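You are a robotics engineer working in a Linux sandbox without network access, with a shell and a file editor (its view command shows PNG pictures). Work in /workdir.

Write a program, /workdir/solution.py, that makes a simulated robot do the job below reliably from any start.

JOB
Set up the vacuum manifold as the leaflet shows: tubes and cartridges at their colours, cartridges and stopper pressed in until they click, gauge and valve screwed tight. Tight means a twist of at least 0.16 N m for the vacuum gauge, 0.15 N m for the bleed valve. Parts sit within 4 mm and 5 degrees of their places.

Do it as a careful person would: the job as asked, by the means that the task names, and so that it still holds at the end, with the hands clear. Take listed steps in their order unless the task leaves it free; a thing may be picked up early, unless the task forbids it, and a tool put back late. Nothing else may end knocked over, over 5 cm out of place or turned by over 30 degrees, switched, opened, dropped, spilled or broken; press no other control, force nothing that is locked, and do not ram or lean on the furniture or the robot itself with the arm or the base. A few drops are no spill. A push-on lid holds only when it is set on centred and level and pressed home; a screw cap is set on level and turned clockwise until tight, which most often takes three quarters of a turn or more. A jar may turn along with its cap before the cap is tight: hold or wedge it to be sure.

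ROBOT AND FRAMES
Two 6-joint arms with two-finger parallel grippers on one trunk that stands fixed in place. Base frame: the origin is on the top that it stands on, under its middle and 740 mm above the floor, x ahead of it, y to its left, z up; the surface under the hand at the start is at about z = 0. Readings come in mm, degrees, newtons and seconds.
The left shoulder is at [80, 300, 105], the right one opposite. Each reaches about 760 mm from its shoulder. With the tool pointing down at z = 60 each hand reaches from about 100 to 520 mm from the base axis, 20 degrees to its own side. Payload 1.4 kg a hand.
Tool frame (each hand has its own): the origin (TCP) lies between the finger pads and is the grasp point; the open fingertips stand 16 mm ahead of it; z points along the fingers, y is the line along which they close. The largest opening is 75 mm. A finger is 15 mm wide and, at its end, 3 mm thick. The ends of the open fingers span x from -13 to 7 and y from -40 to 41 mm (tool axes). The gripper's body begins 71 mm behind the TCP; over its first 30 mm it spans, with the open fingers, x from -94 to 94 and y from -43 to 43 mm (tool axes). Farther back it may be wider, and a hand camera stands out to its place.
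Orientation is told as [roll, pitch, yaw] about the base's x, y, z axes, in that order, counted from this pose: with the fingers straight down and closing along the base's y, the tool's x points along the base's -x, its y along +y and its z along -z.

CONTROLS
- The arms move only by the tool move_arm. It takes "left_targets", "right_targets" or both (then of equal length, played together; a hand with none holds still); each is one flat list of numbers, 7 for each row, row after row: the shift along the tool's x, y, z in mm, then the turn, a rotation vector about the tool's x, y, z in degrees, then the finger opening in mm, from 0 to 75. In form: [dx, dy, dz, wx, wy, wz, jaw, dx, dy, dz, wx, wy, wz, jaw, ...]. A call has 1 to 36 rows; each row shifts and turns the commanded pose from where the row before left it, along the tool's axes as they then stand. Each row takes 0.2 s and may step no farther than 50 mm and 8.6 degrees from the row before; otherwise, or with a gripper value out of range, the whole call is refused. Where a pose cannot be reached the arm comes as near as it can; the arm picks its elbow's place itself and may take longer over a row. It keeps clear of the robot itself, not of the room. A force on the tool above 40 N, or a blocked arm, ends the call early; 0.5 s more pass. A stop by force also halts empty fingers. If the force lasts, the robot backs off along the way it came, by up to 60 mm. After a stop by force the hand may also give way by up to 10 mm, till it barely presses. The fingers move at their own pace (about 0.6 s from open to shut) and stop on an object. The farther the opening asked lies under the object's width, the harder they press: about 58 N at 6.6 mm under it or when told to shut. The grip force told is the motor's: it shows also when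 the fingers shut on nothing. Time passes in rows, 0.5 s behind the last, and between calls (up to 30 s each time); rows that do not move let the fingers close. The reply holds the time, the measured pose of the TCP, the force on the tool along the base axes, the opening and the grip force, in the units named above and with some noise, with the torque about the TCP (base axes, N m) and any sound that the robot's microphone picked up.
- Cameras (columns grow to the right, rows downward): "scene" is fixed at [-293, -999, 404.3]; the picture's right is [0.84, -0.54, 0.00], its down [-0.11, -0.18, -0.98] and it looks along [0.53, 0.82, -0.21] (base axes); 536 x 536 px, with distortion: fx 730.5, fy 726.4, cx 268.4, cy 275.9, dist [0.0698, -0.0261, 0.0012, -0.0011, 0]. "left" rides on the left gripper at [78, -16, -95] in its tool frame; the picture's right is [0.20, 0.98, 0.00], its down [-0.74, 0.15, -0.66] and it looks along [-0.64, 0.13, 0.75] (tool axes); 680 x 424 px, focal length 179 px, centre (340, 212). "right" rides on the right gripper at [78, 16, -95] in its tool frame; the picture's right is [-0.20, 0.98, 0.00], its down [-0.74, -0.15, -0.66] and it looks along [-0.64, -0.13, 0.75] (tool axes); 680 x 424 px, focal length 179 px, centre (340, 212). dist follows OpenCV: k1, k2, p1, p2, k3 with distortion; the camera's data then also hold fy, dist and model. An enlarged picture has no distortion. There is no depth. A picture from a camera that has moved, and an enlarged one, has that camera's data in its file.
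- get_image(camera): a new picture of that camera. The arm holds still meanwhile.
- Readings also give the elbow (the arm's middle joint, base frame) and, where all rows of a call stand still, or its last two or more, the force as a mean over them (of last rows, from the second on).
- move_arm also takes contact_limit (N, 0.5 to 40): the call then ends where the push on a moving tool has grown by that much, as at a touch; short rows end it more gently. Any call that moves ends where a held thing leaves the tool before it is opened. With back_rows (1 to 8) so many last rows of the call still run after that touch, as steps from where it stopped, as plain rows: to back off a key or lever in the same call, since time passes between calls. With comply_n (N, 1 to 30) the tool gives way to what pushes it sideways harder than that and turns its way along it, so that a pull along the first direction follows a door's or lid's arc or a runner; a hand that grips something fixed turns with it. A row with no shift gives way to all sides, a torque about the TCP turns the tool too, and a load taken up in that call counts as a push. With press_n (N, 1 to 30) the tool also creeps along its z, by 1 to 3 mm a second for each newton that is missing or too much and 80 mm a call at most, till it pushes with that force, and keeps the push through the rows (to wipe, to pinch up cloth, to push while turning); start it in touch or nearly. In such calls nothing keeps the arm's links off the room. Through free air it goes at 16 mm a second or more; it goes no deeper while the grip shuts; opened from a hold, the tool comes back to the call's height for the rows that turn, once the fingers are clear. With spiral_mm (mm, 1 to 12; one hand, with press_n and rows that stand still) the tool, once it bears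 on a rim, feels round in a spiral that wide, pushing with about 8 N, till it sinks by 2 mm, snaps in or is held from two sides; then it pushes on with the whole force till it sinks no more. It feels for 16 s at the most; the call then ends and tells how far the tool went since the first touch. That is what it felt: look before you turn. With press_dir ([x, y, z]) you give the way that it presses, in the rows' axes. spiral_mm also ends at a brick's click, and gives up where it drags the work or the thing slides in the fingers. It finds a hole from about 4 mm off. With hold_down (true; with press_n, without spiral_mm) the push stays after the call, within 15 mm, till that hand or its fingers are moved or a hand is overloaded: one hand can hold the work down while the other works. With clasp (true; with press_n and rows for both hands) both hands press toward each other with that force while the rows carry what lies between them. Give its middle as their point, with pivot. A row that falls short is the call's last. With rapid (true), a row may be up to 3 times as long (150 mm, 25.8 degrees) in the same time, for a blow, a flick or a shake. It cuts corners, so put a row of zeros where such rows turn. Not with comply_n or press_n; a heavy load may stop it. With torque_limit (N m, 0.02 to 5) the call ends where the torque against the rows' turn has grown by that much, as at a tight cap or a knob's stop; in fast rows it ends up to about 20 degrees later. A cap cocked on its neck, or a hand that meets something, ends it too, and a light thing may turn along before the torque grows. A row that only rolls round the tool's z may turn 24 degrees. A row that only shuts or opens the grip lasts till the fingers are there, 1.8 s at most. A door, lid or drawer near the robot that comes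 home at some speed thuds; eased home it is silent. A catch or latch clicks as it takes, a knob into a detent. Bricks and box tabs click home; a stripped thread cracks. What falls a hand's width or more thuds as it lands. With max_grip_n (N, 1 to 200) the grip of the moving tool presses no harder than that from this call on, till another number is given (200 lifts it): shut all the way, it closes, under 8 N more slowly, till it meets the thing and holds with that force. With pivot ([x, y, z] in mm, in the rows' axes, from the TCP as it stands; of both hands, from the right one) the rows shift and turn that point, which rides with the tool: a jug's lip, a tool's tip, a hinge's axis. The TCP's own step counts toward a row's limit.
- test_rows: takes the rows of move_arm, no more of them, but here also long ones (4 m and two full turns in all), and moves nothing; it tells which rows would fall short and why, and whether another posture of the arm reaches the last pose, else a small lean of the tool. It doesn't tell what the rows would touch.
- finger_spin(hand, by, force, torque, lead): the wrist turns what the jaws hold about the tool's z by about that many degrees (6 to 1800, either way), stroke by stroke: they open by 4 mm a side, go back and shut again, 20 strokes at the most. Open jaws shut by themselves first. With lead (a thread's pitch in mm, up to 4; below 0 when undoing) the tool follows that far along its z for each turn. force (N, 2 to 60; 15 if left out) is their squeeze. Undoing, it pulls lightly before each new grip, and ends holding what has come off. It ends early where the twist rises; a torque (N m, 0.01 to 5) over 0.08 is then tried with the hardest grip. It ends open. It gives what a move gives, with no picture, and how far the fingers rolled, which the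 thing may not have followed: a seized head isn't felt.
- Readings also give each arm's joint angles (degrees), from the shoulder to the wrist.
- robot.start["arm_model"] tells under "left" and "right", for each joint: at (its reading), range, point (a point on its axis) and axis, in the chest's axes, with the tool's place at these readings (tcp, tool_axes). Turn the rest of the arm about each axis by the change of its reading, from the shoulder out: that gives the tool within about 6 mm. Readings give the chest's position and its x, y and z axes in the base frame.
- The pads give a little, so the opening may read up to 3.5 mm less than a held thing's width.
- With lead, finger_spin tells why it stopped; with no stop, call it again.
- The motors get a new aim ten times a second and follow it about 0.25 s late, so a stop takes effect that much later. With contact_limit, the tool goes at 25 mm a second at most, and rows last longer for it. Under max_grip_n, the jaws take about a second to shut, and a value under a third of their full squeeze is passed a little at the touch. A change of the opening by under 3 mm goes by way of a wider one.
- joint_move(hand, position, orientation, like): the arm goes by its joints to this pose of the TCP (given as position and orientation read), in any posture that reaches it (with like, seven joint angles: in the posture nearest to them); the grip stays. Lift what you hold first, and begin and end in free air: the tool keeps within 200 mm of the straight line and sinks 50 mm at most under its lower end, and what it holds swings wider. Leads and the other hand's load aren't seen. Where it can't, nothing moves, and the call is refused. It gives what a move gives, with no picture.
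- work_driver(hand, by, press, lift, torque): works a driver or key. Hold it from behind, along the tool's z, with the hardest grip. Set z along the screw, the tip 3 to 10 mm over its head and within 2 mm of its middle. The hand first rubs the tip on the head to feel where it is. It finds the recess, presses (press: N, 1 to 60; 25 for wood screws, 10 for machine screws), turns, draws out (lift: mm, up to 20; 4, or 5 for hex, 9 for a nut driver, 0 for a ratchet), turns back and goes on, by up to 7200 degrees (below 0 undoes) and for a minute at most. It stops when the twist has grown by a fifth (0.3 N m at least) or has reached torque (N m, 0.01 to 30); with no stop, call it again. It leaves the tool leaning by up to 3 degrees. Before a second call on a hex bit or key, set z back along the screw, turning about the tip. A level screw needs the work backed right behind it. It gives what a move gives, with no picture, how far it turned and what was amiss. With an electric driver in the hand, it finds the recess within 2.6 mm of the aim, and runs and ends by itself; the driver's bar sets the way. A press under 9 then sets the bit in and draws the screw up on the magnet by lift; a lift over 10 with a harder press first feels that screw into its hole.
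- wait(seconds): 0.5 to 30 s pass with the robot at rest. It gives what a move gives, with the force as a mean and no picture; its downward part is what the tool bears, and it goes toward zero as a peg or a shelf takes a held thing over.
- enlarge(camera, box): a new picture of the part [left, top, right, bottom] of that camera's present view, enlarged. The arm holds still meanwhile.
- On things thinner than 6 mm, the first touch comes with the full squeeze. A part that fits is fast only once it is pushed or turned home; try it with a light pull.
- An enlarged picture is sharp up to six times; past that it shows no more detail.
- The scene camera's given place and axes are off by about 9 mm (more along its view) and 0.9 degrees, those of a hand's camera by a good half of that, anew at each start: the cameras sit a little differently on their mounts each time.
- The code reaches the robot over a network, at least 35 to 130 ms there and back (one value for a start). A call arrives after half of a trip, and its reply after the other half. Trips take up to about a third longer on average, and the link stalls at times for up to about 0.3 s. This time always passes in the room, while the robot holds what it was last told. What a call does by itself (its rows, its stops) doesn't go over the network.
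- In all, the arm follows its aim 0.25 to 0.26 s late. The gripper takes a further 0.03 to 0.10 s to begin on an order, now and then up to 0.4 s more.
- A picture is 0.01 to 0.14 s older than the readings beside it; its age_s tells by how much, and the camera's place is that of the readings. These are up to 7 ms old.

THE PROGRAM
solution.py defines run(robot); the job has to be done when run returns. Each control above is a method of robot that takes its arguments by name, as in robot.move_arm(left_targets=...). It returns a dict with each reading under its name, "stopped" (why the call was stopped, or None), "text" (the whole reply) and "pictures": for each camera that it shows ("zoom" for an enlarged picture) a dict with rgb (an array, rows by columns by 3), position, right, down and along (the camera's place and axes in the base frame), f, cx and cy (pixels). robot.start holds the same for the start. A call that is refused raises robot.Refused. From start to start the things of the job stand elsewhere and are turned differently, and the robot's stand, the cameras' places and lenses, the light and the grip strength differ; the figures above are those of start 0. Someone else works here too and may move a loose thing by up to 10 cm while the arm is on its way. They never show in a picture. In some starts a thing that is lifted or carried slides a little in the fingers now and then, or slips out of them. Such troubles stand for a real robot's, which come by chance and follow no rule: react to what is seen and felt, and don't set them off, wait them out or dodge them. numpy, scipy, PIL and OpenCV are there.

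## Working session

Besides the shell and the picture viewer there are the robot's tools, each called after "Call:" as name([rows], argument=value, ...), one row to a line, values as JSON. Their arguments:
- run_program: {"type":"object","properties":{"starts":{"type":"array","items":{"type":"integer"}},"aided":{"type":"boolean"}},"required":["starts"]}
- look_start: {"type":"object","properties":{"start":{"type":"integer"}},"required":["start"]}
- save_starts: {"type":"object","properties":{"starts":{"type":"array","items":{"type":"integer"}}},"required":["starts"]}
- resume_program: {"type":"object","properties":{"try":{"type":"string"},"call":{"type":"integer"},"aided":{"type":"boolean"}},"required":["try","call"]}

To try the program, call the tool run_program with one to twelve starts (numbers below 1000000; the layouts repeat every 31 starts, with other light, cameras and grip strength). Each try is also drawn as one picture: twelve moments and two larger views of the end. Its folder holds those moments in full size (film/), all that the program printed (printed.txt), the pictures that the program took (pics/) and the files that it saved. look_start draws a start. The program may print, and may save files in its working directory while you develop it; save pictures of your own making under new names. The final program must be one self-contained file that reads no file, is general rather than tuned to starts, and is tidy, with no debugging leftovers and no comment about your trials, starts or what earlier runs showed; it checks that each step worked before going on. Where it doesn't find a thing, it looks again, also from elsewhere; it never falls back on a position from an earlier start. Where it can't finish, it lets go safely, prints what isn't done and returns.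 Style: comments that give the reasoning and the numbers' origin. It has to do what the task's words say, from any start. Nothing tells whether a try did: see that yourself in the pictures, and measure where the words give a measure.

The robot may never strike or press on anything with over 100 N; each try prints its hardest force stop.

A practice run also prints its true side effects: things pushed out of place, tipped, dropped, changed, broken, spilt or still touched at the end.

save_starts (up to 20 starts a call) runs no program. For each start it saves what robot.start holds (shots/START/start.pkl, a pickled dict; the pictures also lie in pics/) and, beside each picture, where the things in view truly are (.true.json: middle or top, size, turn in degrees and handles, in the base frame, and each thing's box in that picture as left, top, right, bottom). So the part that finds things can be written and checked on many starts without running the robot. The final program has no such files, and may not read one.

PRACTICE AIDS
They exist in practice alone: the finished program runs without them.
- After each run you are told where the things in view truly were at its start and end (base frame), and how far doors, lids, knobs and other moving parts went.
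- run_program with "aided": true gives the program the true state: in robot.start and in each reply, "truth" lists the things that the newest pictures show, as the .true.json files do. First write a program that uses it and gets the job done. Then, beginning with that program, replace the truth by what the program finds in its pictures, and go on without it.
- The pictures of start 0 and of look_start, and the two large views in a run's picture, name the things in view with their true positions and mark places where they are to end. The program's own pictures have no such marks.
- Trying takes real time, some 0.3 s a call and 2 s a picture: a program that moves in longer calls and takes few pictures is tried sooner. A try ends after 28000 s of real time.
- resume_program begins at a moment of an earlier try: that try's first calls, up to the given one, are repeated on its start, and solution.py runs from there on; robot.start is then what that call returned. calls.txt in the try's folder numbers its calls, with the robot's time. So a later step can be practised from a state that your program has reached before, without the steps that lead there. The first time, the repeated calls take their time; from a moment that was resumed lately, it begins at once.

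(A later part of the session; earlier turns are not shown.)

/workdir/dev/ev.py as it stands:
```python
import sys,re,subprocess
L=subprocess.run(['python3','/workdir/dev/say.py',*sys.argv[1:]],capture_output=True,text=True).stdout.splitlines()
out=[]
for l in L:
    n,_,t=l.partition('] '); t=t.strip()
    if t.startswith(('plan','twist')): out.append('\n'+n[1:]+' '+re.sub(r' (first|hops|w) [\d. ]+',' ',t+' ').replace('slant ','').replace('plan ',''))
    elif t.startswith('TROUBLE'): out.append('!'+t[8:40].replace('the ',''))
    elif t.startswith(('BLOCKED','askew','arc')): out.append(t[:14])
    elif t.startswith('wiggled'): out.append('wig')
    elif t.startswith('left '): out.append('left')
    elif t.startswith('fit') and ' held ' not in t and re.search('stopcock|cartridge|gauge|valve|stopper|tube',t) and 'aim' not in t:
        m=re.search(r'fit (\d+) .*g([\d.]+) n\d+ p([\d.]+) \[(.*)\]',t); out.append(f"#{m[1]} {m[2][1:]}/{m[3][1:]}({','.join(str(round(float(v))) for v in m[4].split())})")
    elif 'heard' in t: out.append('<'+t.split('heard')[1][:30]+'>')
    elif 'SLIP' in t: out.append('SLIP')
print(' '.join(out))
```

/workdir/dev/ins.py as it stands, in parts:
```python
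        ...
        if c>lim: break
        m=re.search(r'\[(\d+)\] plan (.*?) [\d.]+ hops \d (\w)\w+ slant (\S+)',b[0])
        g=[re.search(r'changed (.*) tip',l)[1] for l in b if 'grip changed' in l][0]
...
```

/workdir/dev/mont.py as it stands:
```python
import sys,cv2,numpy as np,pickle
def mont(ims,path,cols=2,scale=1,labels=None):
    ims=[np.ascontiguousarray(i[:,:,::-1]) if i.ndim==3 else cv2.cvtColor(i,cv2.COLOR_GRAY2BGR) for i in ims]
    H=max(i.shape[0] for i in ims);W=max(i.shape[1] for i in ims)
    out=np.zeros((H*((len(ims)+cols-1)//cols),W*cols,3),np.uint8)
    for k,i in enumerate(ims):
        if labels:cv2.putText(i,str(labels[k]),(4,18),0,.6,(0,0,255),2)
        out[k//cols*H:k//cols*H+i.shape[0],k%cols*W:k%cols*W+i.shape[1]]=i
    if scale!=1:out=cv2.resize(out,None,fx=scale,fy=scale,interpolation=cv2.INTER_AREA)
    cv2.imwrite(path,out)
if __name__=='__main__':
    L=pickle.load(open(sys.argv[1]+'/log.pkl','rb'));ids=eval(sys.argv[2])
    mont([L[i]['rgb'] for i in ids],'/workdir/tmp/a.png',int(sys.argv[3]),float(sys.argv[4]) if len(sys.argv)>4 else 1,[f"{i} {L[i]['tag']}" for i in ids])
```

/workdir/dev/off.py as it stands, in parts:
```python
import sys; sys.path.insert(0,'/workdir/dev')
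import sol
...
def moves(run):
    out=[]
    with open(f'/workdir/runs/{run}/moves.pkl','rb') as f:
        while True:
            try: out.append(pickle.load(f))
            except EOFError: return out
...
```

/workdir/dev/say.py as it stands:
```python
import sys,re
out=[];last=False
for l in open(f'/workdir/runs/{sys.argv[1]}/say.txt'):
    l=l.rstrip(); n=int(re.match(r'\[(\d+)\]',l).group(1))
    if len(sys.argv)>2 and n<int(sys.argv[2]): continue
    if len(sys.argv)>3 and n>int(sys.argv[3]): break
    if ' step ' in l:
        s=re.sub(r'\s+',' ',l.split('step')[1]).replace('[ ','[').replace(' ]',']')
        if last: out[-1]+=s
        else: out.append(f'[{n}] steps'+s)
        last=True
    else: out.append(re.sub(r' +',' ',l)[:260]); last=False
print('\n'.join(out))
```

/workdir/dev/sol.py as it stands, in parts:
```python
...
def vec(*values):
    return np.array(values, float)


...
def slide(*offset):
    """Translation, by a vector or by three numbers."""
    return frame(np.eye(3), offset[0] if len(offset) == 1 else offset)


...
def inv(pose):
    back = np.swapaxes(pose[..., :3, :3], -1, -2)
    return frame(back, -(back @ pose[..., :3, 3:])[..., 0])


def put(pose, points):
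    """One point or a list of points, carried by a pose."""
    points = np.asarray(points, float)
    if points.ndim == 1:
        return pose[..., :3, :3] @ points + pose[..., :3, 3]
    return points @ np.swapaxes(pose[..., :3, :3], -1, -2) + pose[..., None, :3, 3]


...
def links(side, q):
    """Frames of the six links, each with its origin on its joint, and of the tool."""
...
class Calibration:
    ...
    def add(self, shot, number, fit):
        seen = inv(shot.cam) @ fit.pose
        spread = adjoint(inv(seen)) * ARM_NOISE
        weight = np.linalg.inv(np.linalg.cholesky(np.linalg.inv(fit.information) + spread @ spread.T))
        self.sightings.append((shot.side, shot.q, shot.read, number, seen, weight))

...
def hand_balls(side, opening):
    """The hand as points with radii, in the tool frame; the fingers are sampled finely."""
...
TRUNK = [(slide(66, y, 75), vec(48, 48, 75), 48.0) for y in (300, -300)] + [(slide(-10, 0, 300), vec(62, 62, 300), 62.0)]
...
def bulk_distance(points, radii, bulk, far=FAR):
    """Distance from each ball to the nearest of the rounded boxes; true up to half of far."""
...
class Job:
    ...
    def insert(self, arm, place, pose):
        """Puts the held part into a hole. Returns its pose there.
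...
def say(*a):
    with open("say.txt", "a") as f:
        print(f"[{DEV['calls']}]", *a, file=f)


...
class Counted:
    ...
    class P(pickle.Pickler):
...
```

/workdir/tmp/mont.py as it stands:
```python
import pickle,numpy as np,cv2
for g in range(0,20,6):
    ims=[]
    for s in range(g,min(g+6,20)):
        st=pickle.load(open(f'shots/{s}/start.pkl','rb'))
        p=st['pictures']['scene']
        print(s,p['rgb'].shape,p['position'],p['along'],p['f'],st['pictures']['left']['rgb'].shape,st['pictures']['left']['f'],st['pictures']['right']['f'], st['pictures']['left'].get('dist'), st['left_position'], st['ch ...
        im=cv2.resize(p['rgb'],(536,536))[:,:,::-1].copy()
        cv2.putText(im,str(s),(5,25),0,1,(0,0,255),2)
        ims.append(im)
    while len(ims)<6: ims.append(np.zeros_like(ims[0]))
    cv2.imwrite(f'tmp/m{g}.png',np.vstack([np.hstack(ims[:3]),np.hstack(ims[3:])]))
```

View /workdir/runs/028_start10/film.png

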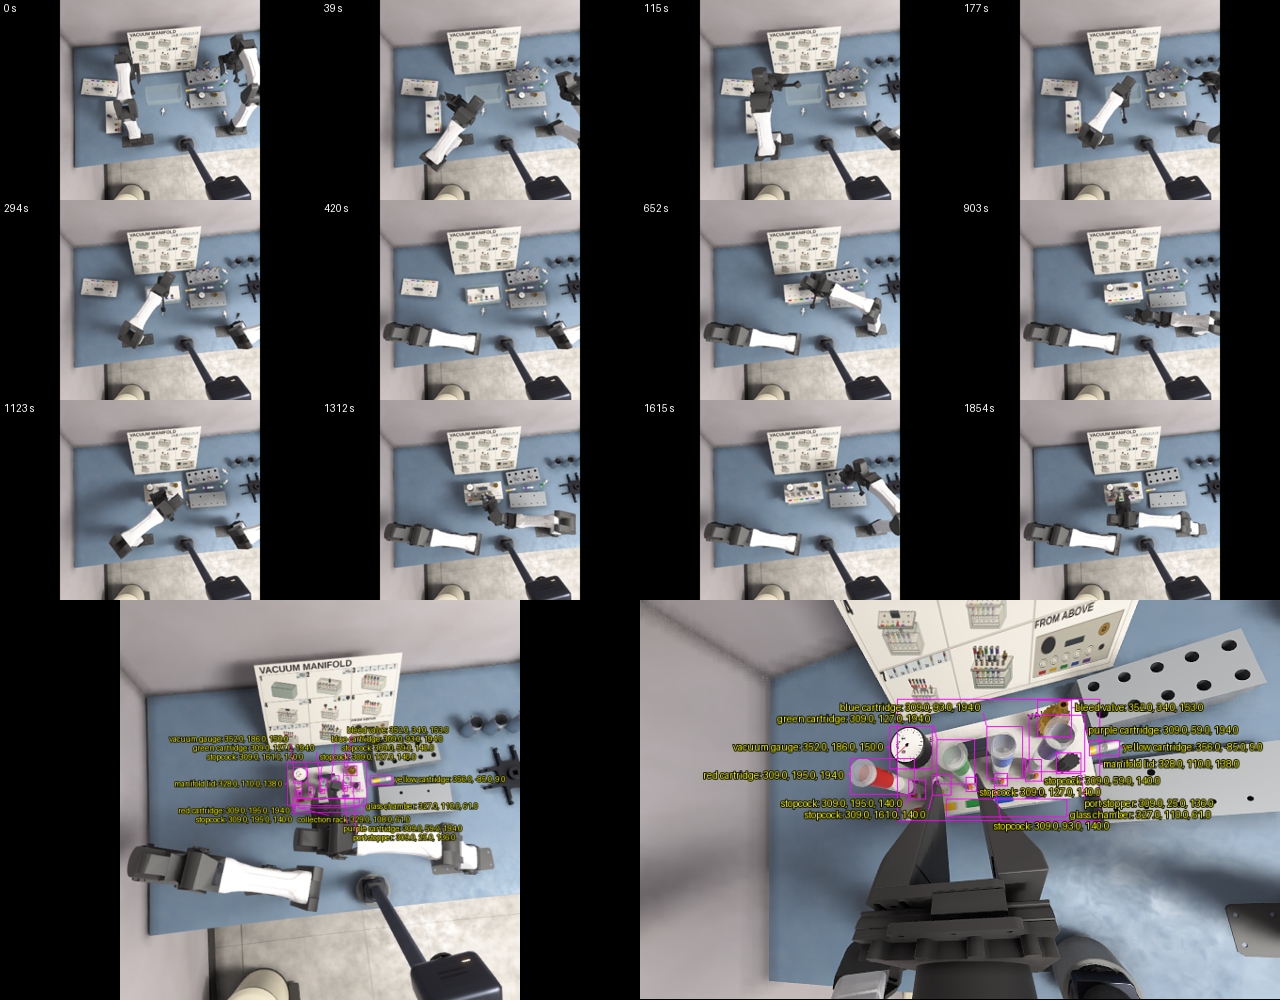

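```bash
cd /workdir; cat > /tmp/w/t6.py <<'E'
import sys; sys.path.insert(0,'/workdir/dev')
from off import *
import re
rows=[]
for path in sorted(glob.glob('/workdir/runs/02[5-8]*/say.txt')):
    run=path.split('/')[-2]
    txt=open(path).read().splitlines()
    bad={int(re.match(r'\[(\d+)\]',l)[1]):('B' if "robot's body" in l else '')+('L' if 'leant' in l else '') for l in txt if "robot's body" in l or 'leant' in l}
    try: M=moves(run)
    except Exception: continue
    for m in M:
        q=m['q']; side=m['side']
        if q[2]<135: continue
        fr=links(side,q); pts,rad=hand_balls(side,m['width']); P=put(fr[6],pts)
        col=bulk_distance(P,rad,TRUNK[:2],200); own=bulk_distance(put(inv(fr[1]),P),rad,[(slide(0, 0, 140), vec(34, 34, 140), 34.0)],200)
        rows.append((round(min(col.min(),own.min()),1),round(col.min()),pts[col.argmin()].round().tolist(),put(inv(fr[0]),P[col.argmin()]).round().tolist(),round(own.min()),q.round().tolist(),run,m['call'],bad.get(m['call'],'')))
rows.sort(key=lambda r:r[0]); seen=set(); n=0
for r in rows:
    k=(r[6],r[7]//6,r[8])
    if k in seen: continue
    seen.add(k); print(*r); n+=1
    if n>45: break
E
python3 /tmp/w/t6.py | cut -c1-170; grep -h "leant" runs/02*/say.txt | sed -E 's/.*(the [a-z]+ [a-z]+ leant.*)/\1/' | cut -c1-80| sort | uniq -c
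```

```text
2.1 2 [-5.0, 29.0, -69.0] [55.0, -45.0, -7.0] 8 [46.0, -20.0, 152.0, 67.0, 111.0, -50.0] 027_start6 1424 
2.1 2 [-5.0, 29.0, -69.0] [55.0, -45.0, -7.0] 8 [46.0, -20.0, 152.0, 67.0, 111.0, -50.0] 027_start6 1425 B
3.1 3 [-5.0, 29.0, -69.0] [56.0, -45.0, -6.0] 9 [45.0, -20.0, 152.0, 68.0, 111.0, -50.0] 027_start6 1421 
3.5 3 [81.0, -16.0, -106.0] [42.0, -61.0, 44.0] 24 [-6.0, -46.0, 140.0, 68.0, 110.0, 36.0] 027_start16 847 
3.8 4 [81.0, -16.0, -106.0] [42.0, -62.0, 8.0] 14 [-5.0, -46.0, 149.0, 60.0, 110.0, 36.0] 027_start16 846 B
4.9 5 [81.0, -16.0, -106.0] [43.0, -62.0, 13.0] 15 [-5.0, -46.0, 148.0, 62.0, 110.0, 37.0] 027_start16 844 
5.1 5 [81.0, -16.0, -106.0] [50.0, -57.0, 23.0] 14 [8.0, -22.0, 145.0, 55.0, 89.0, 19.0] 027_start6 1475 
5.7 6 [81.0, -16.0, -106.0] [51.0, -57.0, 17.0] 13 [8.0, -21.0, 146.0, 53.0, 89.0, 19.0] 027_start6 1476 
9.2 9 [81.0, -16.0, -106.0] [45.0, -62.0, 37.0] 19 [32.0, -23.0, 144.0, 60.0, 88.0, 21.0] 028_start14 795 
9.5 10 [81.0, -16.0, -106.0] [46.0, -61.0, 44.0] 21 [32.0, -23.0, 143.0, 61.0, 88.0, 21.0] 028_start14 790 
10.4 10 [81.0, -16.0, -106.0] [33.0, -68.0, 10.0] 17 [39.0, -37.0, 151.0, 55.0, 94.0, 28.0] 028_start14 567 B
10.5 10 [81.0, -16.0, -106.0] [30.0, -69.0, 26.0] 20 [40.0, -38.0, 148.0, 60.0, 94.0, 28.0] 028_start14 564 
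11.4 11 [81.0, -16.0, -106.0] [29.0, -71.0, 45.0] 26 [40.0, -39.0, 144.0, 65.0, 93.0, 28.0] 028_start14 561 
11.7 12 [-5.0, 29.0, -69.0] [64.0, -49.0, 6.0] 18 [57.0, -21.0, 149.0, 70.0, 112.0, -53.0] 027_start6 1428 B
12.3 12 [-82.0, -29.0, -88.0] [79.0, 3.0, -19.0] 33 [-53.0, -39.0, 157.0, 56.0, 66.0, 100.0] 027_start4 2754 
13.2 13 [-82.0, -29.0, -88.0] [79.0, 2.0, -11.0] 27 [-58.0, -39.0, 155.0, 60.0, 64.0, 94.0] 027_start4 2752 
13.3 13 [7.0, 34.0, -38.0] [63.0, -20.0, -42.0] 20 [-52.0, -19.0, 148.0, 62.0, 82.0, 35.0] 028_start14 648 
13.5 13 [7.0, 34.0, -38.0] [63.0, -19.0, -33.0] 21 [-53.0, -16.0, 145.0, 66.0, 81.0, 33.0] 028_start14 858 L
13.7 14 [7.0, 34.0, -38.0] [64.0, -19.0, -36.0] 20 [-52.0, -20.0, 147.0, 64.0, 82.0, 35.0] 028_start14 647 
13.8 14 [-5.0, -29.0, -69.0] [83.0, -1.0, -5.0] 19 [6.0, -29.0, 148.0, 62.0, 89.0, 34.0] 027_start4 1162 
14.8 15 [7.0, 34.0, -38.0] [65.0, -20.0, -35.0] 21 [-52.0, -19.0, 146.0, 64.0, 81.0, 34.0] 028_start14 852 
14.9 15 [-5.0, -29.0, -88.0] [83.0, -10.0, 6.0] 22 [14.0, -32.0, 150.0, 59.0, 97.0, 37.0] 028_start10 631 
15.5 15 [-5.0, -29.0, -88.0] [84.0, -10.0, 19.0] 21 [14.0, -32.0, 148.0, 62.0, 97.0, 37.0] 028_start10 628 
15.5 15 [7.0, 34.0, -38.0] [65.0, -21.0, -45.0] 22 [-52.0, -19.0, 148.0, 61.0, 81.0, 35.0] 028_start14 857 BL
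16.1 16 [7.0, 34.0, -38.0] [66.0, -21.0, -48.0] 23 [-52.0, -19.0, 149.0, 60.0, 81.0, 36.0] 028_start14 651 BL
16.2 16 [-82.0, -29.0, -88.0] [83.0, 6.0, -32.0] 34 [-46.0, -38.0, 160.0, 49.0, 66.0, 107.0] 027_start4 2760 
17.0 17 [7.0, 34.0, -38.0] [67.0, -18.0, -29.0] 22 [-52.0, -19.0, 145.0, 66.0, 82.0, 34.0] 028_start14 851 
17.2 17 [-5.0, -29.0, -69.0] [86.0, -2.0, 1.0] 22 [6.0, -28.0, 146.0, 64.0, 90.0, 34.0] 027_start4 1157 
18.1 18 [-5.0, 29.0, -88.0] [81.0, -31.0, 4.0] 25 [41.0, -32.0, 152.0, 60.0, 95.0, -66.0] 027_start10 1337 
19.5 19 [81.0, -16.0, -106.0] [68.0, -61.0, -23.0] 38 [-12.0, -35.0, 153.0, 47.0, 111.0, 37.0] 027_start16 936 
19.6 20 [-5.0, 29.0, -88.0] [83.0, -29.0, 42.0] 26 [42.0, -33.0, 144.0, 70.0, 95.0, -64.0] 027_start10 1338 
20.1 20 [7.0, 34.0, -38.0] [69.0, -22.0, -49.0] 34 [-58.0, -3.0, 144.0, 62.0, 77.0, 27.0] 028_start14 865 
20.5 20 [81.0, -16.0, -106.0] [69.0, -62.0, -18.0] 36 [-12.0, -35.0, 152.0, 49.0, 111.0, 37.0] 027_start16 935 
20.9 21 [81.0, -16.0, -106.0] [77.0, -48.0, 44.0] 34 [33.0, -50.0, 139.0, 55.0, 114.0, 32.0] 025_start2 113 
22.3 22 [-5.0, -29.0, -88.0] [87.0, 28.0, 9.0] 29 [-20.0, -33.0, 150.0, 61.0, 90.0, 72.0] 027_start10 1746 
23.1 23 [7.0, 18.0, 16.0] [61.0, -47.0, -87.0] 34 [-59.0, -4.0, 142.0, 65.0, 77.0, 26.0] 028_start14 863 
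23.2 23 [-5.0, -29.0, -88.0] [88.0, 28.0, 19.0] 29 [-20.0, -33.0, 148.0, 63.0, 90.0, 72.0] 027_start10 1743 
23.7 24 [81.0, -16.0, -106.0] [95.0, -5.0, 39.0] 38 [36.0, -56.0, 138.0, 69.0, 150.0, 61.0] 027_start18 579 
24.2 24 [81.0, -16.0, -106.0] [82.0, -46.0, 37.0] 34 [31.0, -48.0, 141.0, 52.0, 114.0, 30.0] 025_start2 114 
24.3 24 [81.0, 16.0, -106.0] [54.0, -81.0, 46.0] 38 [47.0, -12.0, 146.0, 60.0, 106.0, -40.0] 027_start10 1768 
25.6 26 [7.0, -41.0, -52.0] [80.0, -1.0, -28.0] 32 [-6.0, -24.0, 147.0, 59.0, 87.0, 34.0] 027_start10 1328 
26.0 26 [-5.0, 29.0, -88.0] [92.0, 17.0, 36.0] 35 [-35.0, -41.0, 146.0, 60.0, 109.0, 48.0] 027_start18 764 
26.0 26 [81.0, -16.0, -106.0] [84.0, 49.0, 41.0] 37 [-20.0, -32.0, 136.0, 58.0, 70.0, -44.0] 028_start15 468 
26.2 26 [81.0, -16.0, -106.0] [89.0, 37.0, -4.0] 36 [-34.0, -39.0, 146.0, 52.0, 53.0, -54.0] 028_start15 641 
26.3 26 [81.0, 16.0, -106.0] [55.0, -82.0, 41.0] 40 [45.0, -11.0, 146.0, 58.0, 106.0, -40.0] 027_start10 1770 
26.7 27 [81.0, -16.0, -106.0] [98.0, -14.0, 21.0] 41 [24.0, -56.0, 148.0, 31.0, 100.0, 4.0] 025_start3 307 
      1 the left forearm leant on something, up to 17 N
      1 the left forearm leant on something, up to 18 N
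      1 the left forearm leant on something, up to 19 N | stops so far: 1 | stopped in r
      1 the left forearm leant on something, up to 23 N
      1 the left forearm leant on something, up to 25 N
```

```bash
cd /workdir; python3 dev/say.py 028_start10 754 815 | cut -c1-200 | head -60; python3 dev/say.py 028_start10 842 866 | cut -c1-200
```

```text
[754] lever [3.2 0. ] yaw -90.3
[754] fit 241 stopcock g0.88 n178 p0.83 [303.9 189.9 113.8]
[754] moved by [-0.2 -0.5 -0.3] tilt 0.3
[754] left stopcock [-0.2 -0.6 -0.3]
[754] CHECKPOINT c754
[754] askew -0.6
[754] CHECKPOINT c754
[754] plan stopcock 10.1 hops 1 right slant 83 w 22 31.0 first 2.2
[757] lever [ 3.2 -1.8] yaw 132.2
[757] fit 242 stopcock g0.87 n234 p1.00 [ 428.2 -356.7 5.8]
[757] moved by [-0.7 2.1 -0.1] tilt 0.4
[758] steps [-1.8 0.3 -2.] [-0.4 0.2 0.5] [0.3 0.2 0.2] [-0.3 -0.1 -0.2] [1. 0.4 2.]
[763] closed 21.4 of 22 grip 52.0
[765] fit 243 held stopcock g0.76 n179 p0.00 [ 427.2 -356.5 16.6]
[765] grip changed [ 0.3 -0. -0.9] [-0. 1. 0.9] t 0.79 tip [-0.5 0.2 1.4]
[768] fit 244 held stopcock g0.86 n180 p0.00 [303.6 121.2 145.7]
[768] grip changed [-0.1 0.1 0.5] [-0. -1. -0.1] t 0.84 tip [1. 0.4 0.1]
[769] fit 245 lid g0.78 n246 p0.00 [314.3 91.5 110.9]
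[769] anew lid [ -7.3 -13.7 -3.9]
[770] steps [0.5 0.9 -3.1] [-0.3 -1.1 -0.1]
[772] fit 246 held stopcock g0.84 n180 p0.00 [288.3 102.5 140.3]
[772] grip changed [-0.2 0. 0.3] [-0. -0.7 -0.1] t 0.84 tip [0.7 0.2 0.1]
[772] fit 246 aim lid g0.90 n153 p0.00 [310.3 87.4 110.9]
[772] aim changed [-0.7 0.5 -3.4]
[773] steps [0.1 0. 2.1] [-0. 0.3 1.3] [0.2 1.3 4.] [0.8 2.9 6.6]
[777] wiggled [0.6 3.1 5.3]
[777] BLOCKED
[779] steps [0.5 -0. -3.1] [-0.3 -0.2 1.8]
[781] fit 247 held stopcock g0.83 n180 p0.00 [286.9 103.8 138.5]
[781] grip changed [0.1 0. 0.2] [-0.1 0.2 0. ] t 0.89 tip [ 0.1 0. -0.2]
[781] fit 247 aim lid g0.66 n153 p0.00 [312.2 87.2 112.5]
[781] aim changed [ 1.2 0.3 -2.4]
[782] steps [-0.3 -0.6 1.] [0.4 1.4 3.4] [0.6 1.9 3.9] [-0.1 2.4 5.4] [1.1 3.4 8.2]
[787] wiggled [0.8 3.6 5.3]
[787] BLOCKED
[789] steps [0.5 0.8 -2.7] [-0.7 0.1 0.7]
[791] fit 248 held stopcock g0.75 n180 p0.00 [287.7 104.2 135.2]
[791] grip changed [-0. 0. 0.2] [-0. 0.5 -0.1] t 0.11 tip [ 0. -0. 0.]
[791] fit 248 aim lid g0.58 n149 p0.00 [309.4 86.8 111.3]
[791] aim changed [0. 0. 0.]
[792] steps [-0. -0.3 1.3] [0.5 2.1 3.7] [0.5 2.4 4.1] [0.2 2.6 5.6] [0.9 3.1 8.1]
[797] wiggled [2. 1.9 5.2]
[797] BLOCKED
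[799] steps [-0.2 1.4 -3.9] [-0.6 -1.2 -0.9]
[801] fit 249 held stopcock g0.73 n181 p0.00 [288.3 102.9 133.5]
[801] grip changed [-0. -0.1 0.5] [ 0. -0. -0.2] t 0.0 tip [ 0.6 -0.1 -0. ]
[801] fit 249 aim lid g0.90 n161 p0.00 [308. 90.8 110. ]
[801] aim changed [-3.1 3.8 -4.6]
[802] steps [1.6 -1.1 5.8] [1.8 2.8 7.4] [1.1 3.6 7.7] [1.5 4.2 9.2] [2.1 5.1 11.5]
[807] wiggled [1.5 4.7 6. ]
[807] BLOCKED
[809] steps [0.9 2. -0.9] [-0.2 1.3 3.2]
[811] fit 250 held stopcock g0.72 n180 p0.00 [285.5 109.2 133. ]
[811] grip changed [-0. -0.1 0.4] [-0. 0.1 -0.4] t 0.0 tip [ 0.4 -0.2 -0.1]
[811] fit 250 aim lid g0.87 n167 p0.00 [307.5 90.7 109.7]
[811] aim changed [-3.8 3.7 -4.8]
[812] steps [3.1 1.1 9.5] [2.5 2.4 11.2]
[813] TROUBLE something holds the right hand back
[842] fit 254 stopper g0.71 n148 p0.89 [211.9 65.2 7. ]
[842] moved by [ 8. -4.7 -0.5] tilt 1.6
[842] left stopper [ 7.6 -5.3 -0.4]
[842] CHECKPOINT c842
[842] plan stopper 1.7 hops 1 left slant -42 w 14.8 23.8 first 0.5
[846] fit 255 stopper g0.93 n107 p0.86 [213.5 65. 5.7]
[846] moved by [ 1.6 -0.3 -1.3] tilt 1.0
[847] steps [0.7 0.8 0.9] [1. 0. -0.5] [-0.1 -0.7 0.5] [0. 0.1 -0.1] [-0.4 -0. 0.3]
[852] closed 13.5 of 14.8 grip 52.3
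[854] fit 256 held stopper g1.00 n27 p0.00 [220.8 60.9 16.3]
[854] grip changed [-5.6 -0. 4.8] [0. 6.7 0. ] t 0.0 tip [ 6.3 -2.9 -2.7]
[856] fit 257 held stopper g0.85 n27 p0.00 [288.3 0.1 146.8]
[856] grip changed [0.5 0.2 0.4] [ 0. -3.2 0.1] t 0.0 tip [-1.4 -0.4 0.1]
[857] fit 258 lid g0.57 n349 p0.00 [321.9 84.2 115.4]
[858] steps [-0.3 -0.1 -1.4] [0.6 0.3 -0.1]
[860] fit 259 held stopper g0.75 n32 p0.00 [291. 3.4 140.5]
[860] grip changed [ 0.1 0.1 -0.3] [-0. 0.1 -0.1] t 0.0 tip [-0.1 -0.1 0.3]
[860] fit 259 aim lid g0.30 n105 p0.00 [316.8 83.1 115.1]
[860] TROUBLE the lid does not show under the stopper
[864] fit 260 held stopper g0.79 n29 p0.00 [ 236.1 -161.3 39.5]
[864] grip changed [ 0. -0. -0.2] [-0. -2.3 -0.1] t 0.0 tip [1.3 1. 0.2]
[865] fit 261 block g0.99 n210 p0.00 [ 264.1 -184.1 0.9]
[865] residual 10.6
[865] anew block [2.4 0.1 0.3]
[866] steps [0.9 -0.9 0.2]
```

```bash
cd /workdir; cat dev/fits.py | head -20; cat dev/mont.py | head -20; python3 dev/fits.py 028_start10 245 246:aim 249:aim 256 257 258; cat src/d_calib.py
```

```text
import sys,cv2,glob,numpy as np
run=sys.argv[1]; fs=[]
for a in sys.argv[2:]:
    n,_,key=a.partition(':')
    fs+=[f for f in sorted(glob.glob(f'/workdir/runs/{run}/fit/{int(n):04d}_*')) if key in f.split('/')[-1]]
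ims=[cv2.resize(cv2.imread(f),(680,424)) for f in fs]
if len(ims)%2: ims.append(ims[0]*0)
cv2.imwrite('/tmp/w/m.png',np.vstack([np.hstack(ims[i:i+2]) for i in range(0,len(ims),2)]))
import sys,cv2,numpy as np,pickle
def mont(ims,path,cols=2,scale=1,labels=None):
    ims=[np.ascontiguousarray(i[:,:,::-1]) if i.ndim==3 else cv2.cvtColor(i,cv2.COLOR_GRAY2BGR) for i in ims]
    H=max(i.shape[0] for i in ims);W=max(i.shape[1] for i in ims)
    out=np.zeros((H*((len(ims)+cols-1)//cols),W*cols,3),np.uint8)
    for k,i in enumerate(ims):
        if labels:cv2.putText(i,str(labels[k]),(4,18),0,.6,(0,0,255),2)
        out[k//cols*H:k//cols*H+i.shape[0],k%cols*W:k%cols*W+i.shape[1]]=i
    if scale!=1:out=cv2.resize(out,None,fx=scale,fy=scale,interpolation=cv2.INTER_AREA)
    cv2.imwrite(path,out)
if __name__=='__main__':
    L=pickle.load(open(sys.argv[1]+'/log.pkl','rb'));ids=eval(sys.argv[2])
    mont([L[i]['rgb'] for i in ids],'/workdir/tmp/a.png',int(sys.argv[3]),float(sys.argv[4]) if len(sys.argv)>4 else 1,[f"{i} {L[i]['tag']}" for i in ids])
# ---------------------------------------------------------------------------------------------
# Calibration. The readings come from the motors, so the cameras truly lie up to a centimetre and
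# some degrees off. The error is modelled per arm as: an offset of each joint, a give of each
# joint under the arm's weight, a shift and tilt of the base and a shift and turn of the camera.

JOINT_OFFSETS, GIVE, BASE, MOUNT, ARM_TERMS = slice(0, 6), slice(6, 10), slice(10, 15), slice(15, 21), 21
# Expected values and spreads; the gives (degrees per N m, joints 2 to 5) were measured on the arm.
ARM_MEAN = np.r_[np.zeros(6), 0.05, 0.05, 0.26, 0.53, np.zeros(11)]
ARM_SPREAD = np.r_[1.5, 1.5, 1.5, 1.5, 1.5, 2.5, 0.03, 0.03, 0.06, 0.1, 6, 6, 5, np.radians([0.8, 0.8]),
                   sigmas(5, 5, 6, 0.5, 0.5, 0.5)]
# Mass (kg) of each link from the upper arm on, and its middle in the link's frame.
MASSES = [(1.47, (0, 0, 132)), (0.98, (122, 0, 30)), (0.47, (59, 0, 35)), (0.40, (15, 0, 0)), (0.75, (81, 0, -6))]
ARM_NOISE = sigmas(0.3, 0.3, 0.3, 0.05, 0.05, 0.05)  # what this model leaves unexplained at the camera


def weight_torques(side, frames):
    """Torque (N m) of the arm's weight about each joint."""
    torques = np.zeros(frames[0].shape[:-2] + (6,))
    for j, axis in enumerate(joint_axes(side)):
        for k, (mass, middle) in enumerate(MASSES, 1):
            if k >= j:
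                lever = put(frames[k], middle) - frames[j][..., :3, 3]
                torques[..., j] += mass * 9.81e-3 * (np.cross(lever, -Z) * (frames[j][..., :3, :3] @ axis)).sum(-1)
    return torques


def correction(side, terms, q, slopes=False):
    """The motion that takes the hand from where it is read to where it is.

    With slopes, also its derivatives by the first 15 terms, as small motions in the base frame.
    """
    frames = links(side, q)
    torques = weight_torques(side, frames)
    offsets = terms[JOINT_OFFSETS] + np.r_[0, terms[GIVE], 0] * torques
    offsets[..., 4:] += 0.06 * np.tanh(torques[..., 4:] / 0.03)  # backlash of the two small motors
    foot = slide(arm_base(side) * (1, 1, 0))
    base = foot @ exp6(np.r_[terms[BASE], 0]) @ inv(foot)
    true = [base @ f for f in links(side, q + offsets)]
    motion = true[6] @ inv(frames[6])
    if not slopes:
        return motion
    joints = np.stack([adjoint(f)[..., 3:] @ np.radians(a) for f, a in zip(true, joint_axes(side))], -1)
    standing = np.broadcast_to(adjoint(foot)[:, :5], joints.shape[:-1] + (5,))
    return motion, np.concatenate([joints, joints[..., 1:5] * torques[..., None, 1:5], standing], -1)


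class Calibration:
    """Least-squares estimate of both arms' errors and of where the landmarks stand."""

    def __init__(self):
        self.terms = {1: ARM_MEAN.copy(), -1: ARM_MEAN.copy()}
        self.places, self.heights, self.sightings = [], [], []

    def camera(self, side, q, read):
        terms = self.terms[side]
        return correction(side, terms, q) @ read @ exp6(terms[MOUNT])

    def landmark(self, pose, z):
        """Registers a thing that stands upright at about the height z; returns its number."""
        self.places.append(levelled(pose, z))
        self.heights.append(z)
        return len(self.places) - 1

    def add(self, shot, number, fit):
        seen = inv(shot.cam) @ fit.pose
        spread = adjoint(inv(seen)) * ARM_NOISE
        weight = np.linalg.inv(np.linalg.cholesky(np.linalg.inv(fit.information) + spread @ spread.T))
        self.sightings.append((shot.side, shot.q, shot.read, number, seen, weight))

    def solve(self, rounds=3):
        """Returns each sighting's remaining error in standard deviations. Large ones count less."""
        sides, qs, reads, numbers, seen, weights = map(np.array, zip(*self.sightings))
        count = 2 * ARM_TERMS + 4 * len(self.places)
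        errors = np.zeros(len(sides))
        for step in range(rounds):
            places = np.array(self.places)[numbers]
            rows, gaps = np.zeros((len(sides), 6, count)), np.zeros((len(sides), 6))
            for first, side in ((0, 1), (ARM_TERMS, -1)):
                mine = np.flatnonzero(sides == side)
                if len(mine):
                    motion, slopes = correction(side, self.terms[side], qs[mine], slopes=True)
                    camera = motion @ reads[mine] @ exp6(self.terms[side][MOUNT])
                    gaps[mine] = log6(inv(camera @ seen[mine]) @ places[mine])
                    rows[mine, :, first:first + ARM_TERMS] = adjoint(inv(places[mine])) @ np.concatenate(
                        [slopes, adjoint(camera)], -1)
            for k, axis in enumerate((0, 1, 2, 5)):
                rows[np.arange(len(sides)), axis, 2 * ARM_TERMS + 4 * numbers + k] = -1
            rows, gaps = (weights @ rows).reshape(-1, count), (weights @ gaps[..., None]).ravel()
            # A landmark is free on the table; its height is known to about half a millimetre.
            spread = np.r_[ARM_SPREAD, ARM_SPREAD, np.tile((100, 100, 0.5, 1), len(self.places))]
            away = np.concatenate([self.terms[1] - ARM_MEAN, self.terms[-1] - ARM_MEAN]
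                                  + [(0, 0, p[2, 3] - z, 0) for p, z in zip(self.places, self.heights)])
            for _ in range(3):
                trusted = rows.T * np.repeat(1 / (1 + (errors / 5) ** 2), 6)
                x = np.linalg.solve(trusted @ rows + np.diag(spread ** -2), trusted @ gaps - away / spread ** 2)
                errors = norm((gaps - rows @ x).reshape(-1, 6), axis=1)
            self.terms[1] += x[:ARM_TERMS]
            self.terms[-1] += x[ARM_TERMS:2 * ARM_TERMS]
            for i, (dx, dy, dz, spin) in enumerate(x[2 * ARM_TERMS:].reshape(-1, 4)):
                self.places[i] = self.places[i] @ upright(dx, dy, dz, math.degrees(spin))
        return errors
```

View /tmp/w/m.png

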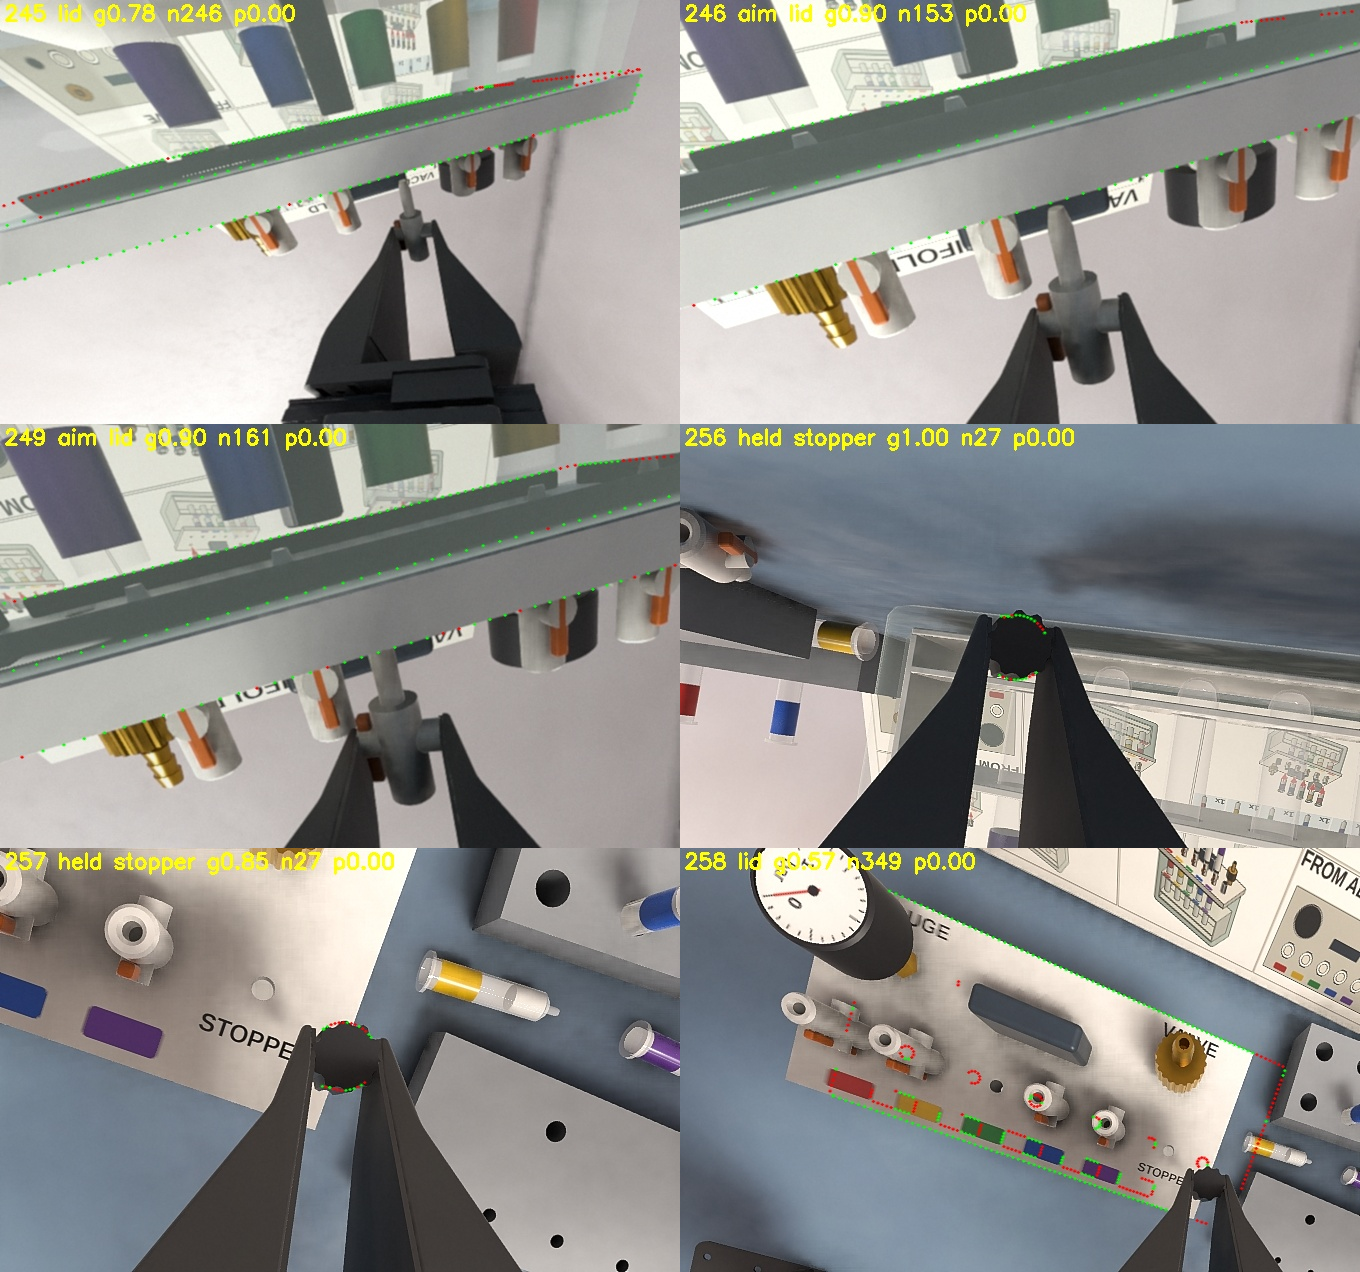

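```bash
cd /workdir; python3 dev/ev.py 028_start11 150 780 | cut -c1-520; grep -E "anew|stops so far|leant|heard" runs/028_start11/say.txt | cut -c1-260
```

```text
#103 .59/.00(718,394,5) 
151 rack 3.9 left 30 first 2.0  
191 red tube 1.7 right 45.0 first 0.6  #112 .90/.00(426,-295,4) #118 .86/.00(310,85,11) left 
222 yellow tube 1.5 right 37.5 first 0.5  #120 .86/.00(422,-383,4) #126 .91/.00(309,51,11) left 
253 green tube 2.1 right 30.0 first 0.4  #128 .77/.00(429,-208,4) #134 .90/.00(309,17,11) left 
284 blue tube 1.4 right 62 first 0.5  #136 .86/.00(423,-340,3) !something holds right hand b 
295 purple tube 1.5 right 45.0 first 0.6  #138 .82/.00(427,-252,4) wig #144 .89/.00(307,-52,10) left 
327 blue tube 1.6 right 37.5 first 0.5  #146 .89/.00(423,-340,3) #152 .82/.57(308,-17,11) left 
358 lid 1.8 left 30.0 first 0.9  
390 valve 0.6 right 30.0 first 0.4  #161 .80/.00(289,-324,14) wig BLOCKED arc 100 -20 #168 .85/.00(347,-77,122) left 
453 gauge 19.8 left 0 first 8.9  #169 .08/.00(703,381,6) !gauge does not show at its p #170 .38/.00(716,388,3) #171 .04/.00(700,404,5) #172 .31/.00(718,430,2) #174 .57/.00(718,399,3) 
466 gauge 19.1 left 0 first 8.1  #175 .05/.00(704,398,3) !gauge does not show at its p #176 .30/.00(715,390,1) #177 .59/.00(716,399,4) 
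473 gauge 19.7 left 0 first 8.8  #178 .00/.00(779,413,3) !gauge was missed by fing #179 .32/.00(716,389,2) #180 .06/.00(695,410,4) #181 .58/.00(719,420,3) 
489 gauge 16.7 left 0 first 5.7  #182 .01/.00(686,419,2) !gauge does not show at its p #183 .08/.00(741,418,3) #184 .19/.00(723,415,2) #185 .32/.00(717,416,3) #188 .09/.00(703,431,4) #233 .84/.00(292,-234,14) 
563 gauge 0.9 left 37.5 first 0.5  #235 .88/.00(292,-235,15) wig BLOCKED arc 110 -15 !gauge slipped out of fin #241 .96/.00(350,74,126) 
600 gauge 0.8 left 30.0 first 0.4  #243 .85/.00(345,74,130) arc 115 -5 #245 .93/.00(351,75,123) left 
639 stopcock 1.1 right -42 first 0.5  #246 .90/.93(231,33,6) #252 .79/.90(304,-50,115) left askew -87.8 
667 twist -88 right 30 13 -105 25 0.4  #254 .68/.77(305,-51,114) #256 .78/.57(304,-50,114) left askew 0.3 
681 stopcock 24.5 left 0 first 17.3  
681 stopcock 22.2 right 0 first 15.0  !right arm was stopped on its 
685 stopcock 4.8 right 75 first 1.1  #257 .93/.00(117,-215,7) wig BLOCKED #264 .57/.53(292,75,110) left askew -97.4 
722 twist -97 left 50 13 -15 115 8.2  #266 .55/.20(300,77,114) !stopcock does not show at it #269 .83/.90(305,77,112) askew -117.5 
731 twist -117 left 50 22 -95 5 5.6  #271 .86/.50(305,77,114) #273 .87/.50(305,77,114) left askew -23.0 
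746 twist -23 left 50 13 -120 10 0.7  #275 .86/.77(304,77,114) #277 .80/.70(304,77,114) left askew 0.4 
760 stopcock 1.6 right -42 first 0.5  #278 .34/.00(362,-495,6) !stopcock does not show at it #279 .01/.00(327,-472,8) #280 .00/.00(335,-479,8) #283 .86/.87(412,-525,7)
[184]    anew rack [ 0.1 -0.5 -0.4]
[382]    anew lid [-1.5 -1.1  0.2]
[452]    anew lid [-0.4  0.8  0.2]
[602]    anew lid [-3.8 -1.4  0.1]
[682]    [1109s r ] F [-0.8 -4.2  2.7] T [0.58, 0.27, 0.44] e [20.9 16.7 50.3] [10.4 -6.7  0.7] w 35.1 stops so far: 1, the hardest at 45 N | stopped in row 25 (right hand): the force on the tool passed its limit at 45 N (the readings are from after the stop);
[683]    [1110s r ] F [ 2.5 -6.3 10.6] T [-0.16, 0.66, 0.45] e [21.8 19.9 51.8] [11.8 -7.3  0.8] w 39.0 stops so far: 2, the hardest at 46 N | stopped in row 4 (right hand): the force on the tool passed its limit at 46 N (the readings are from after the stop);
[684]    [1112s r ] F [ 3.5 -9.9 12.4] T [0.21, 0.6, 0.85] e [20.1 21.7 50. ] [12.6 -6.9  2.3] w 34.6 stops so far: 3, the hardest at 50 N | stopped in row 5 (right hand): the force on the tool passed its limit at 50 N (the readings are from after the stop); t
[698]    anew lid [-17.4 -11.4  -0.7]
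[721]    anew lid [-0.2  0.4 -2.3]
[728]    anew lid [11.4  5.5 -0.1]
```

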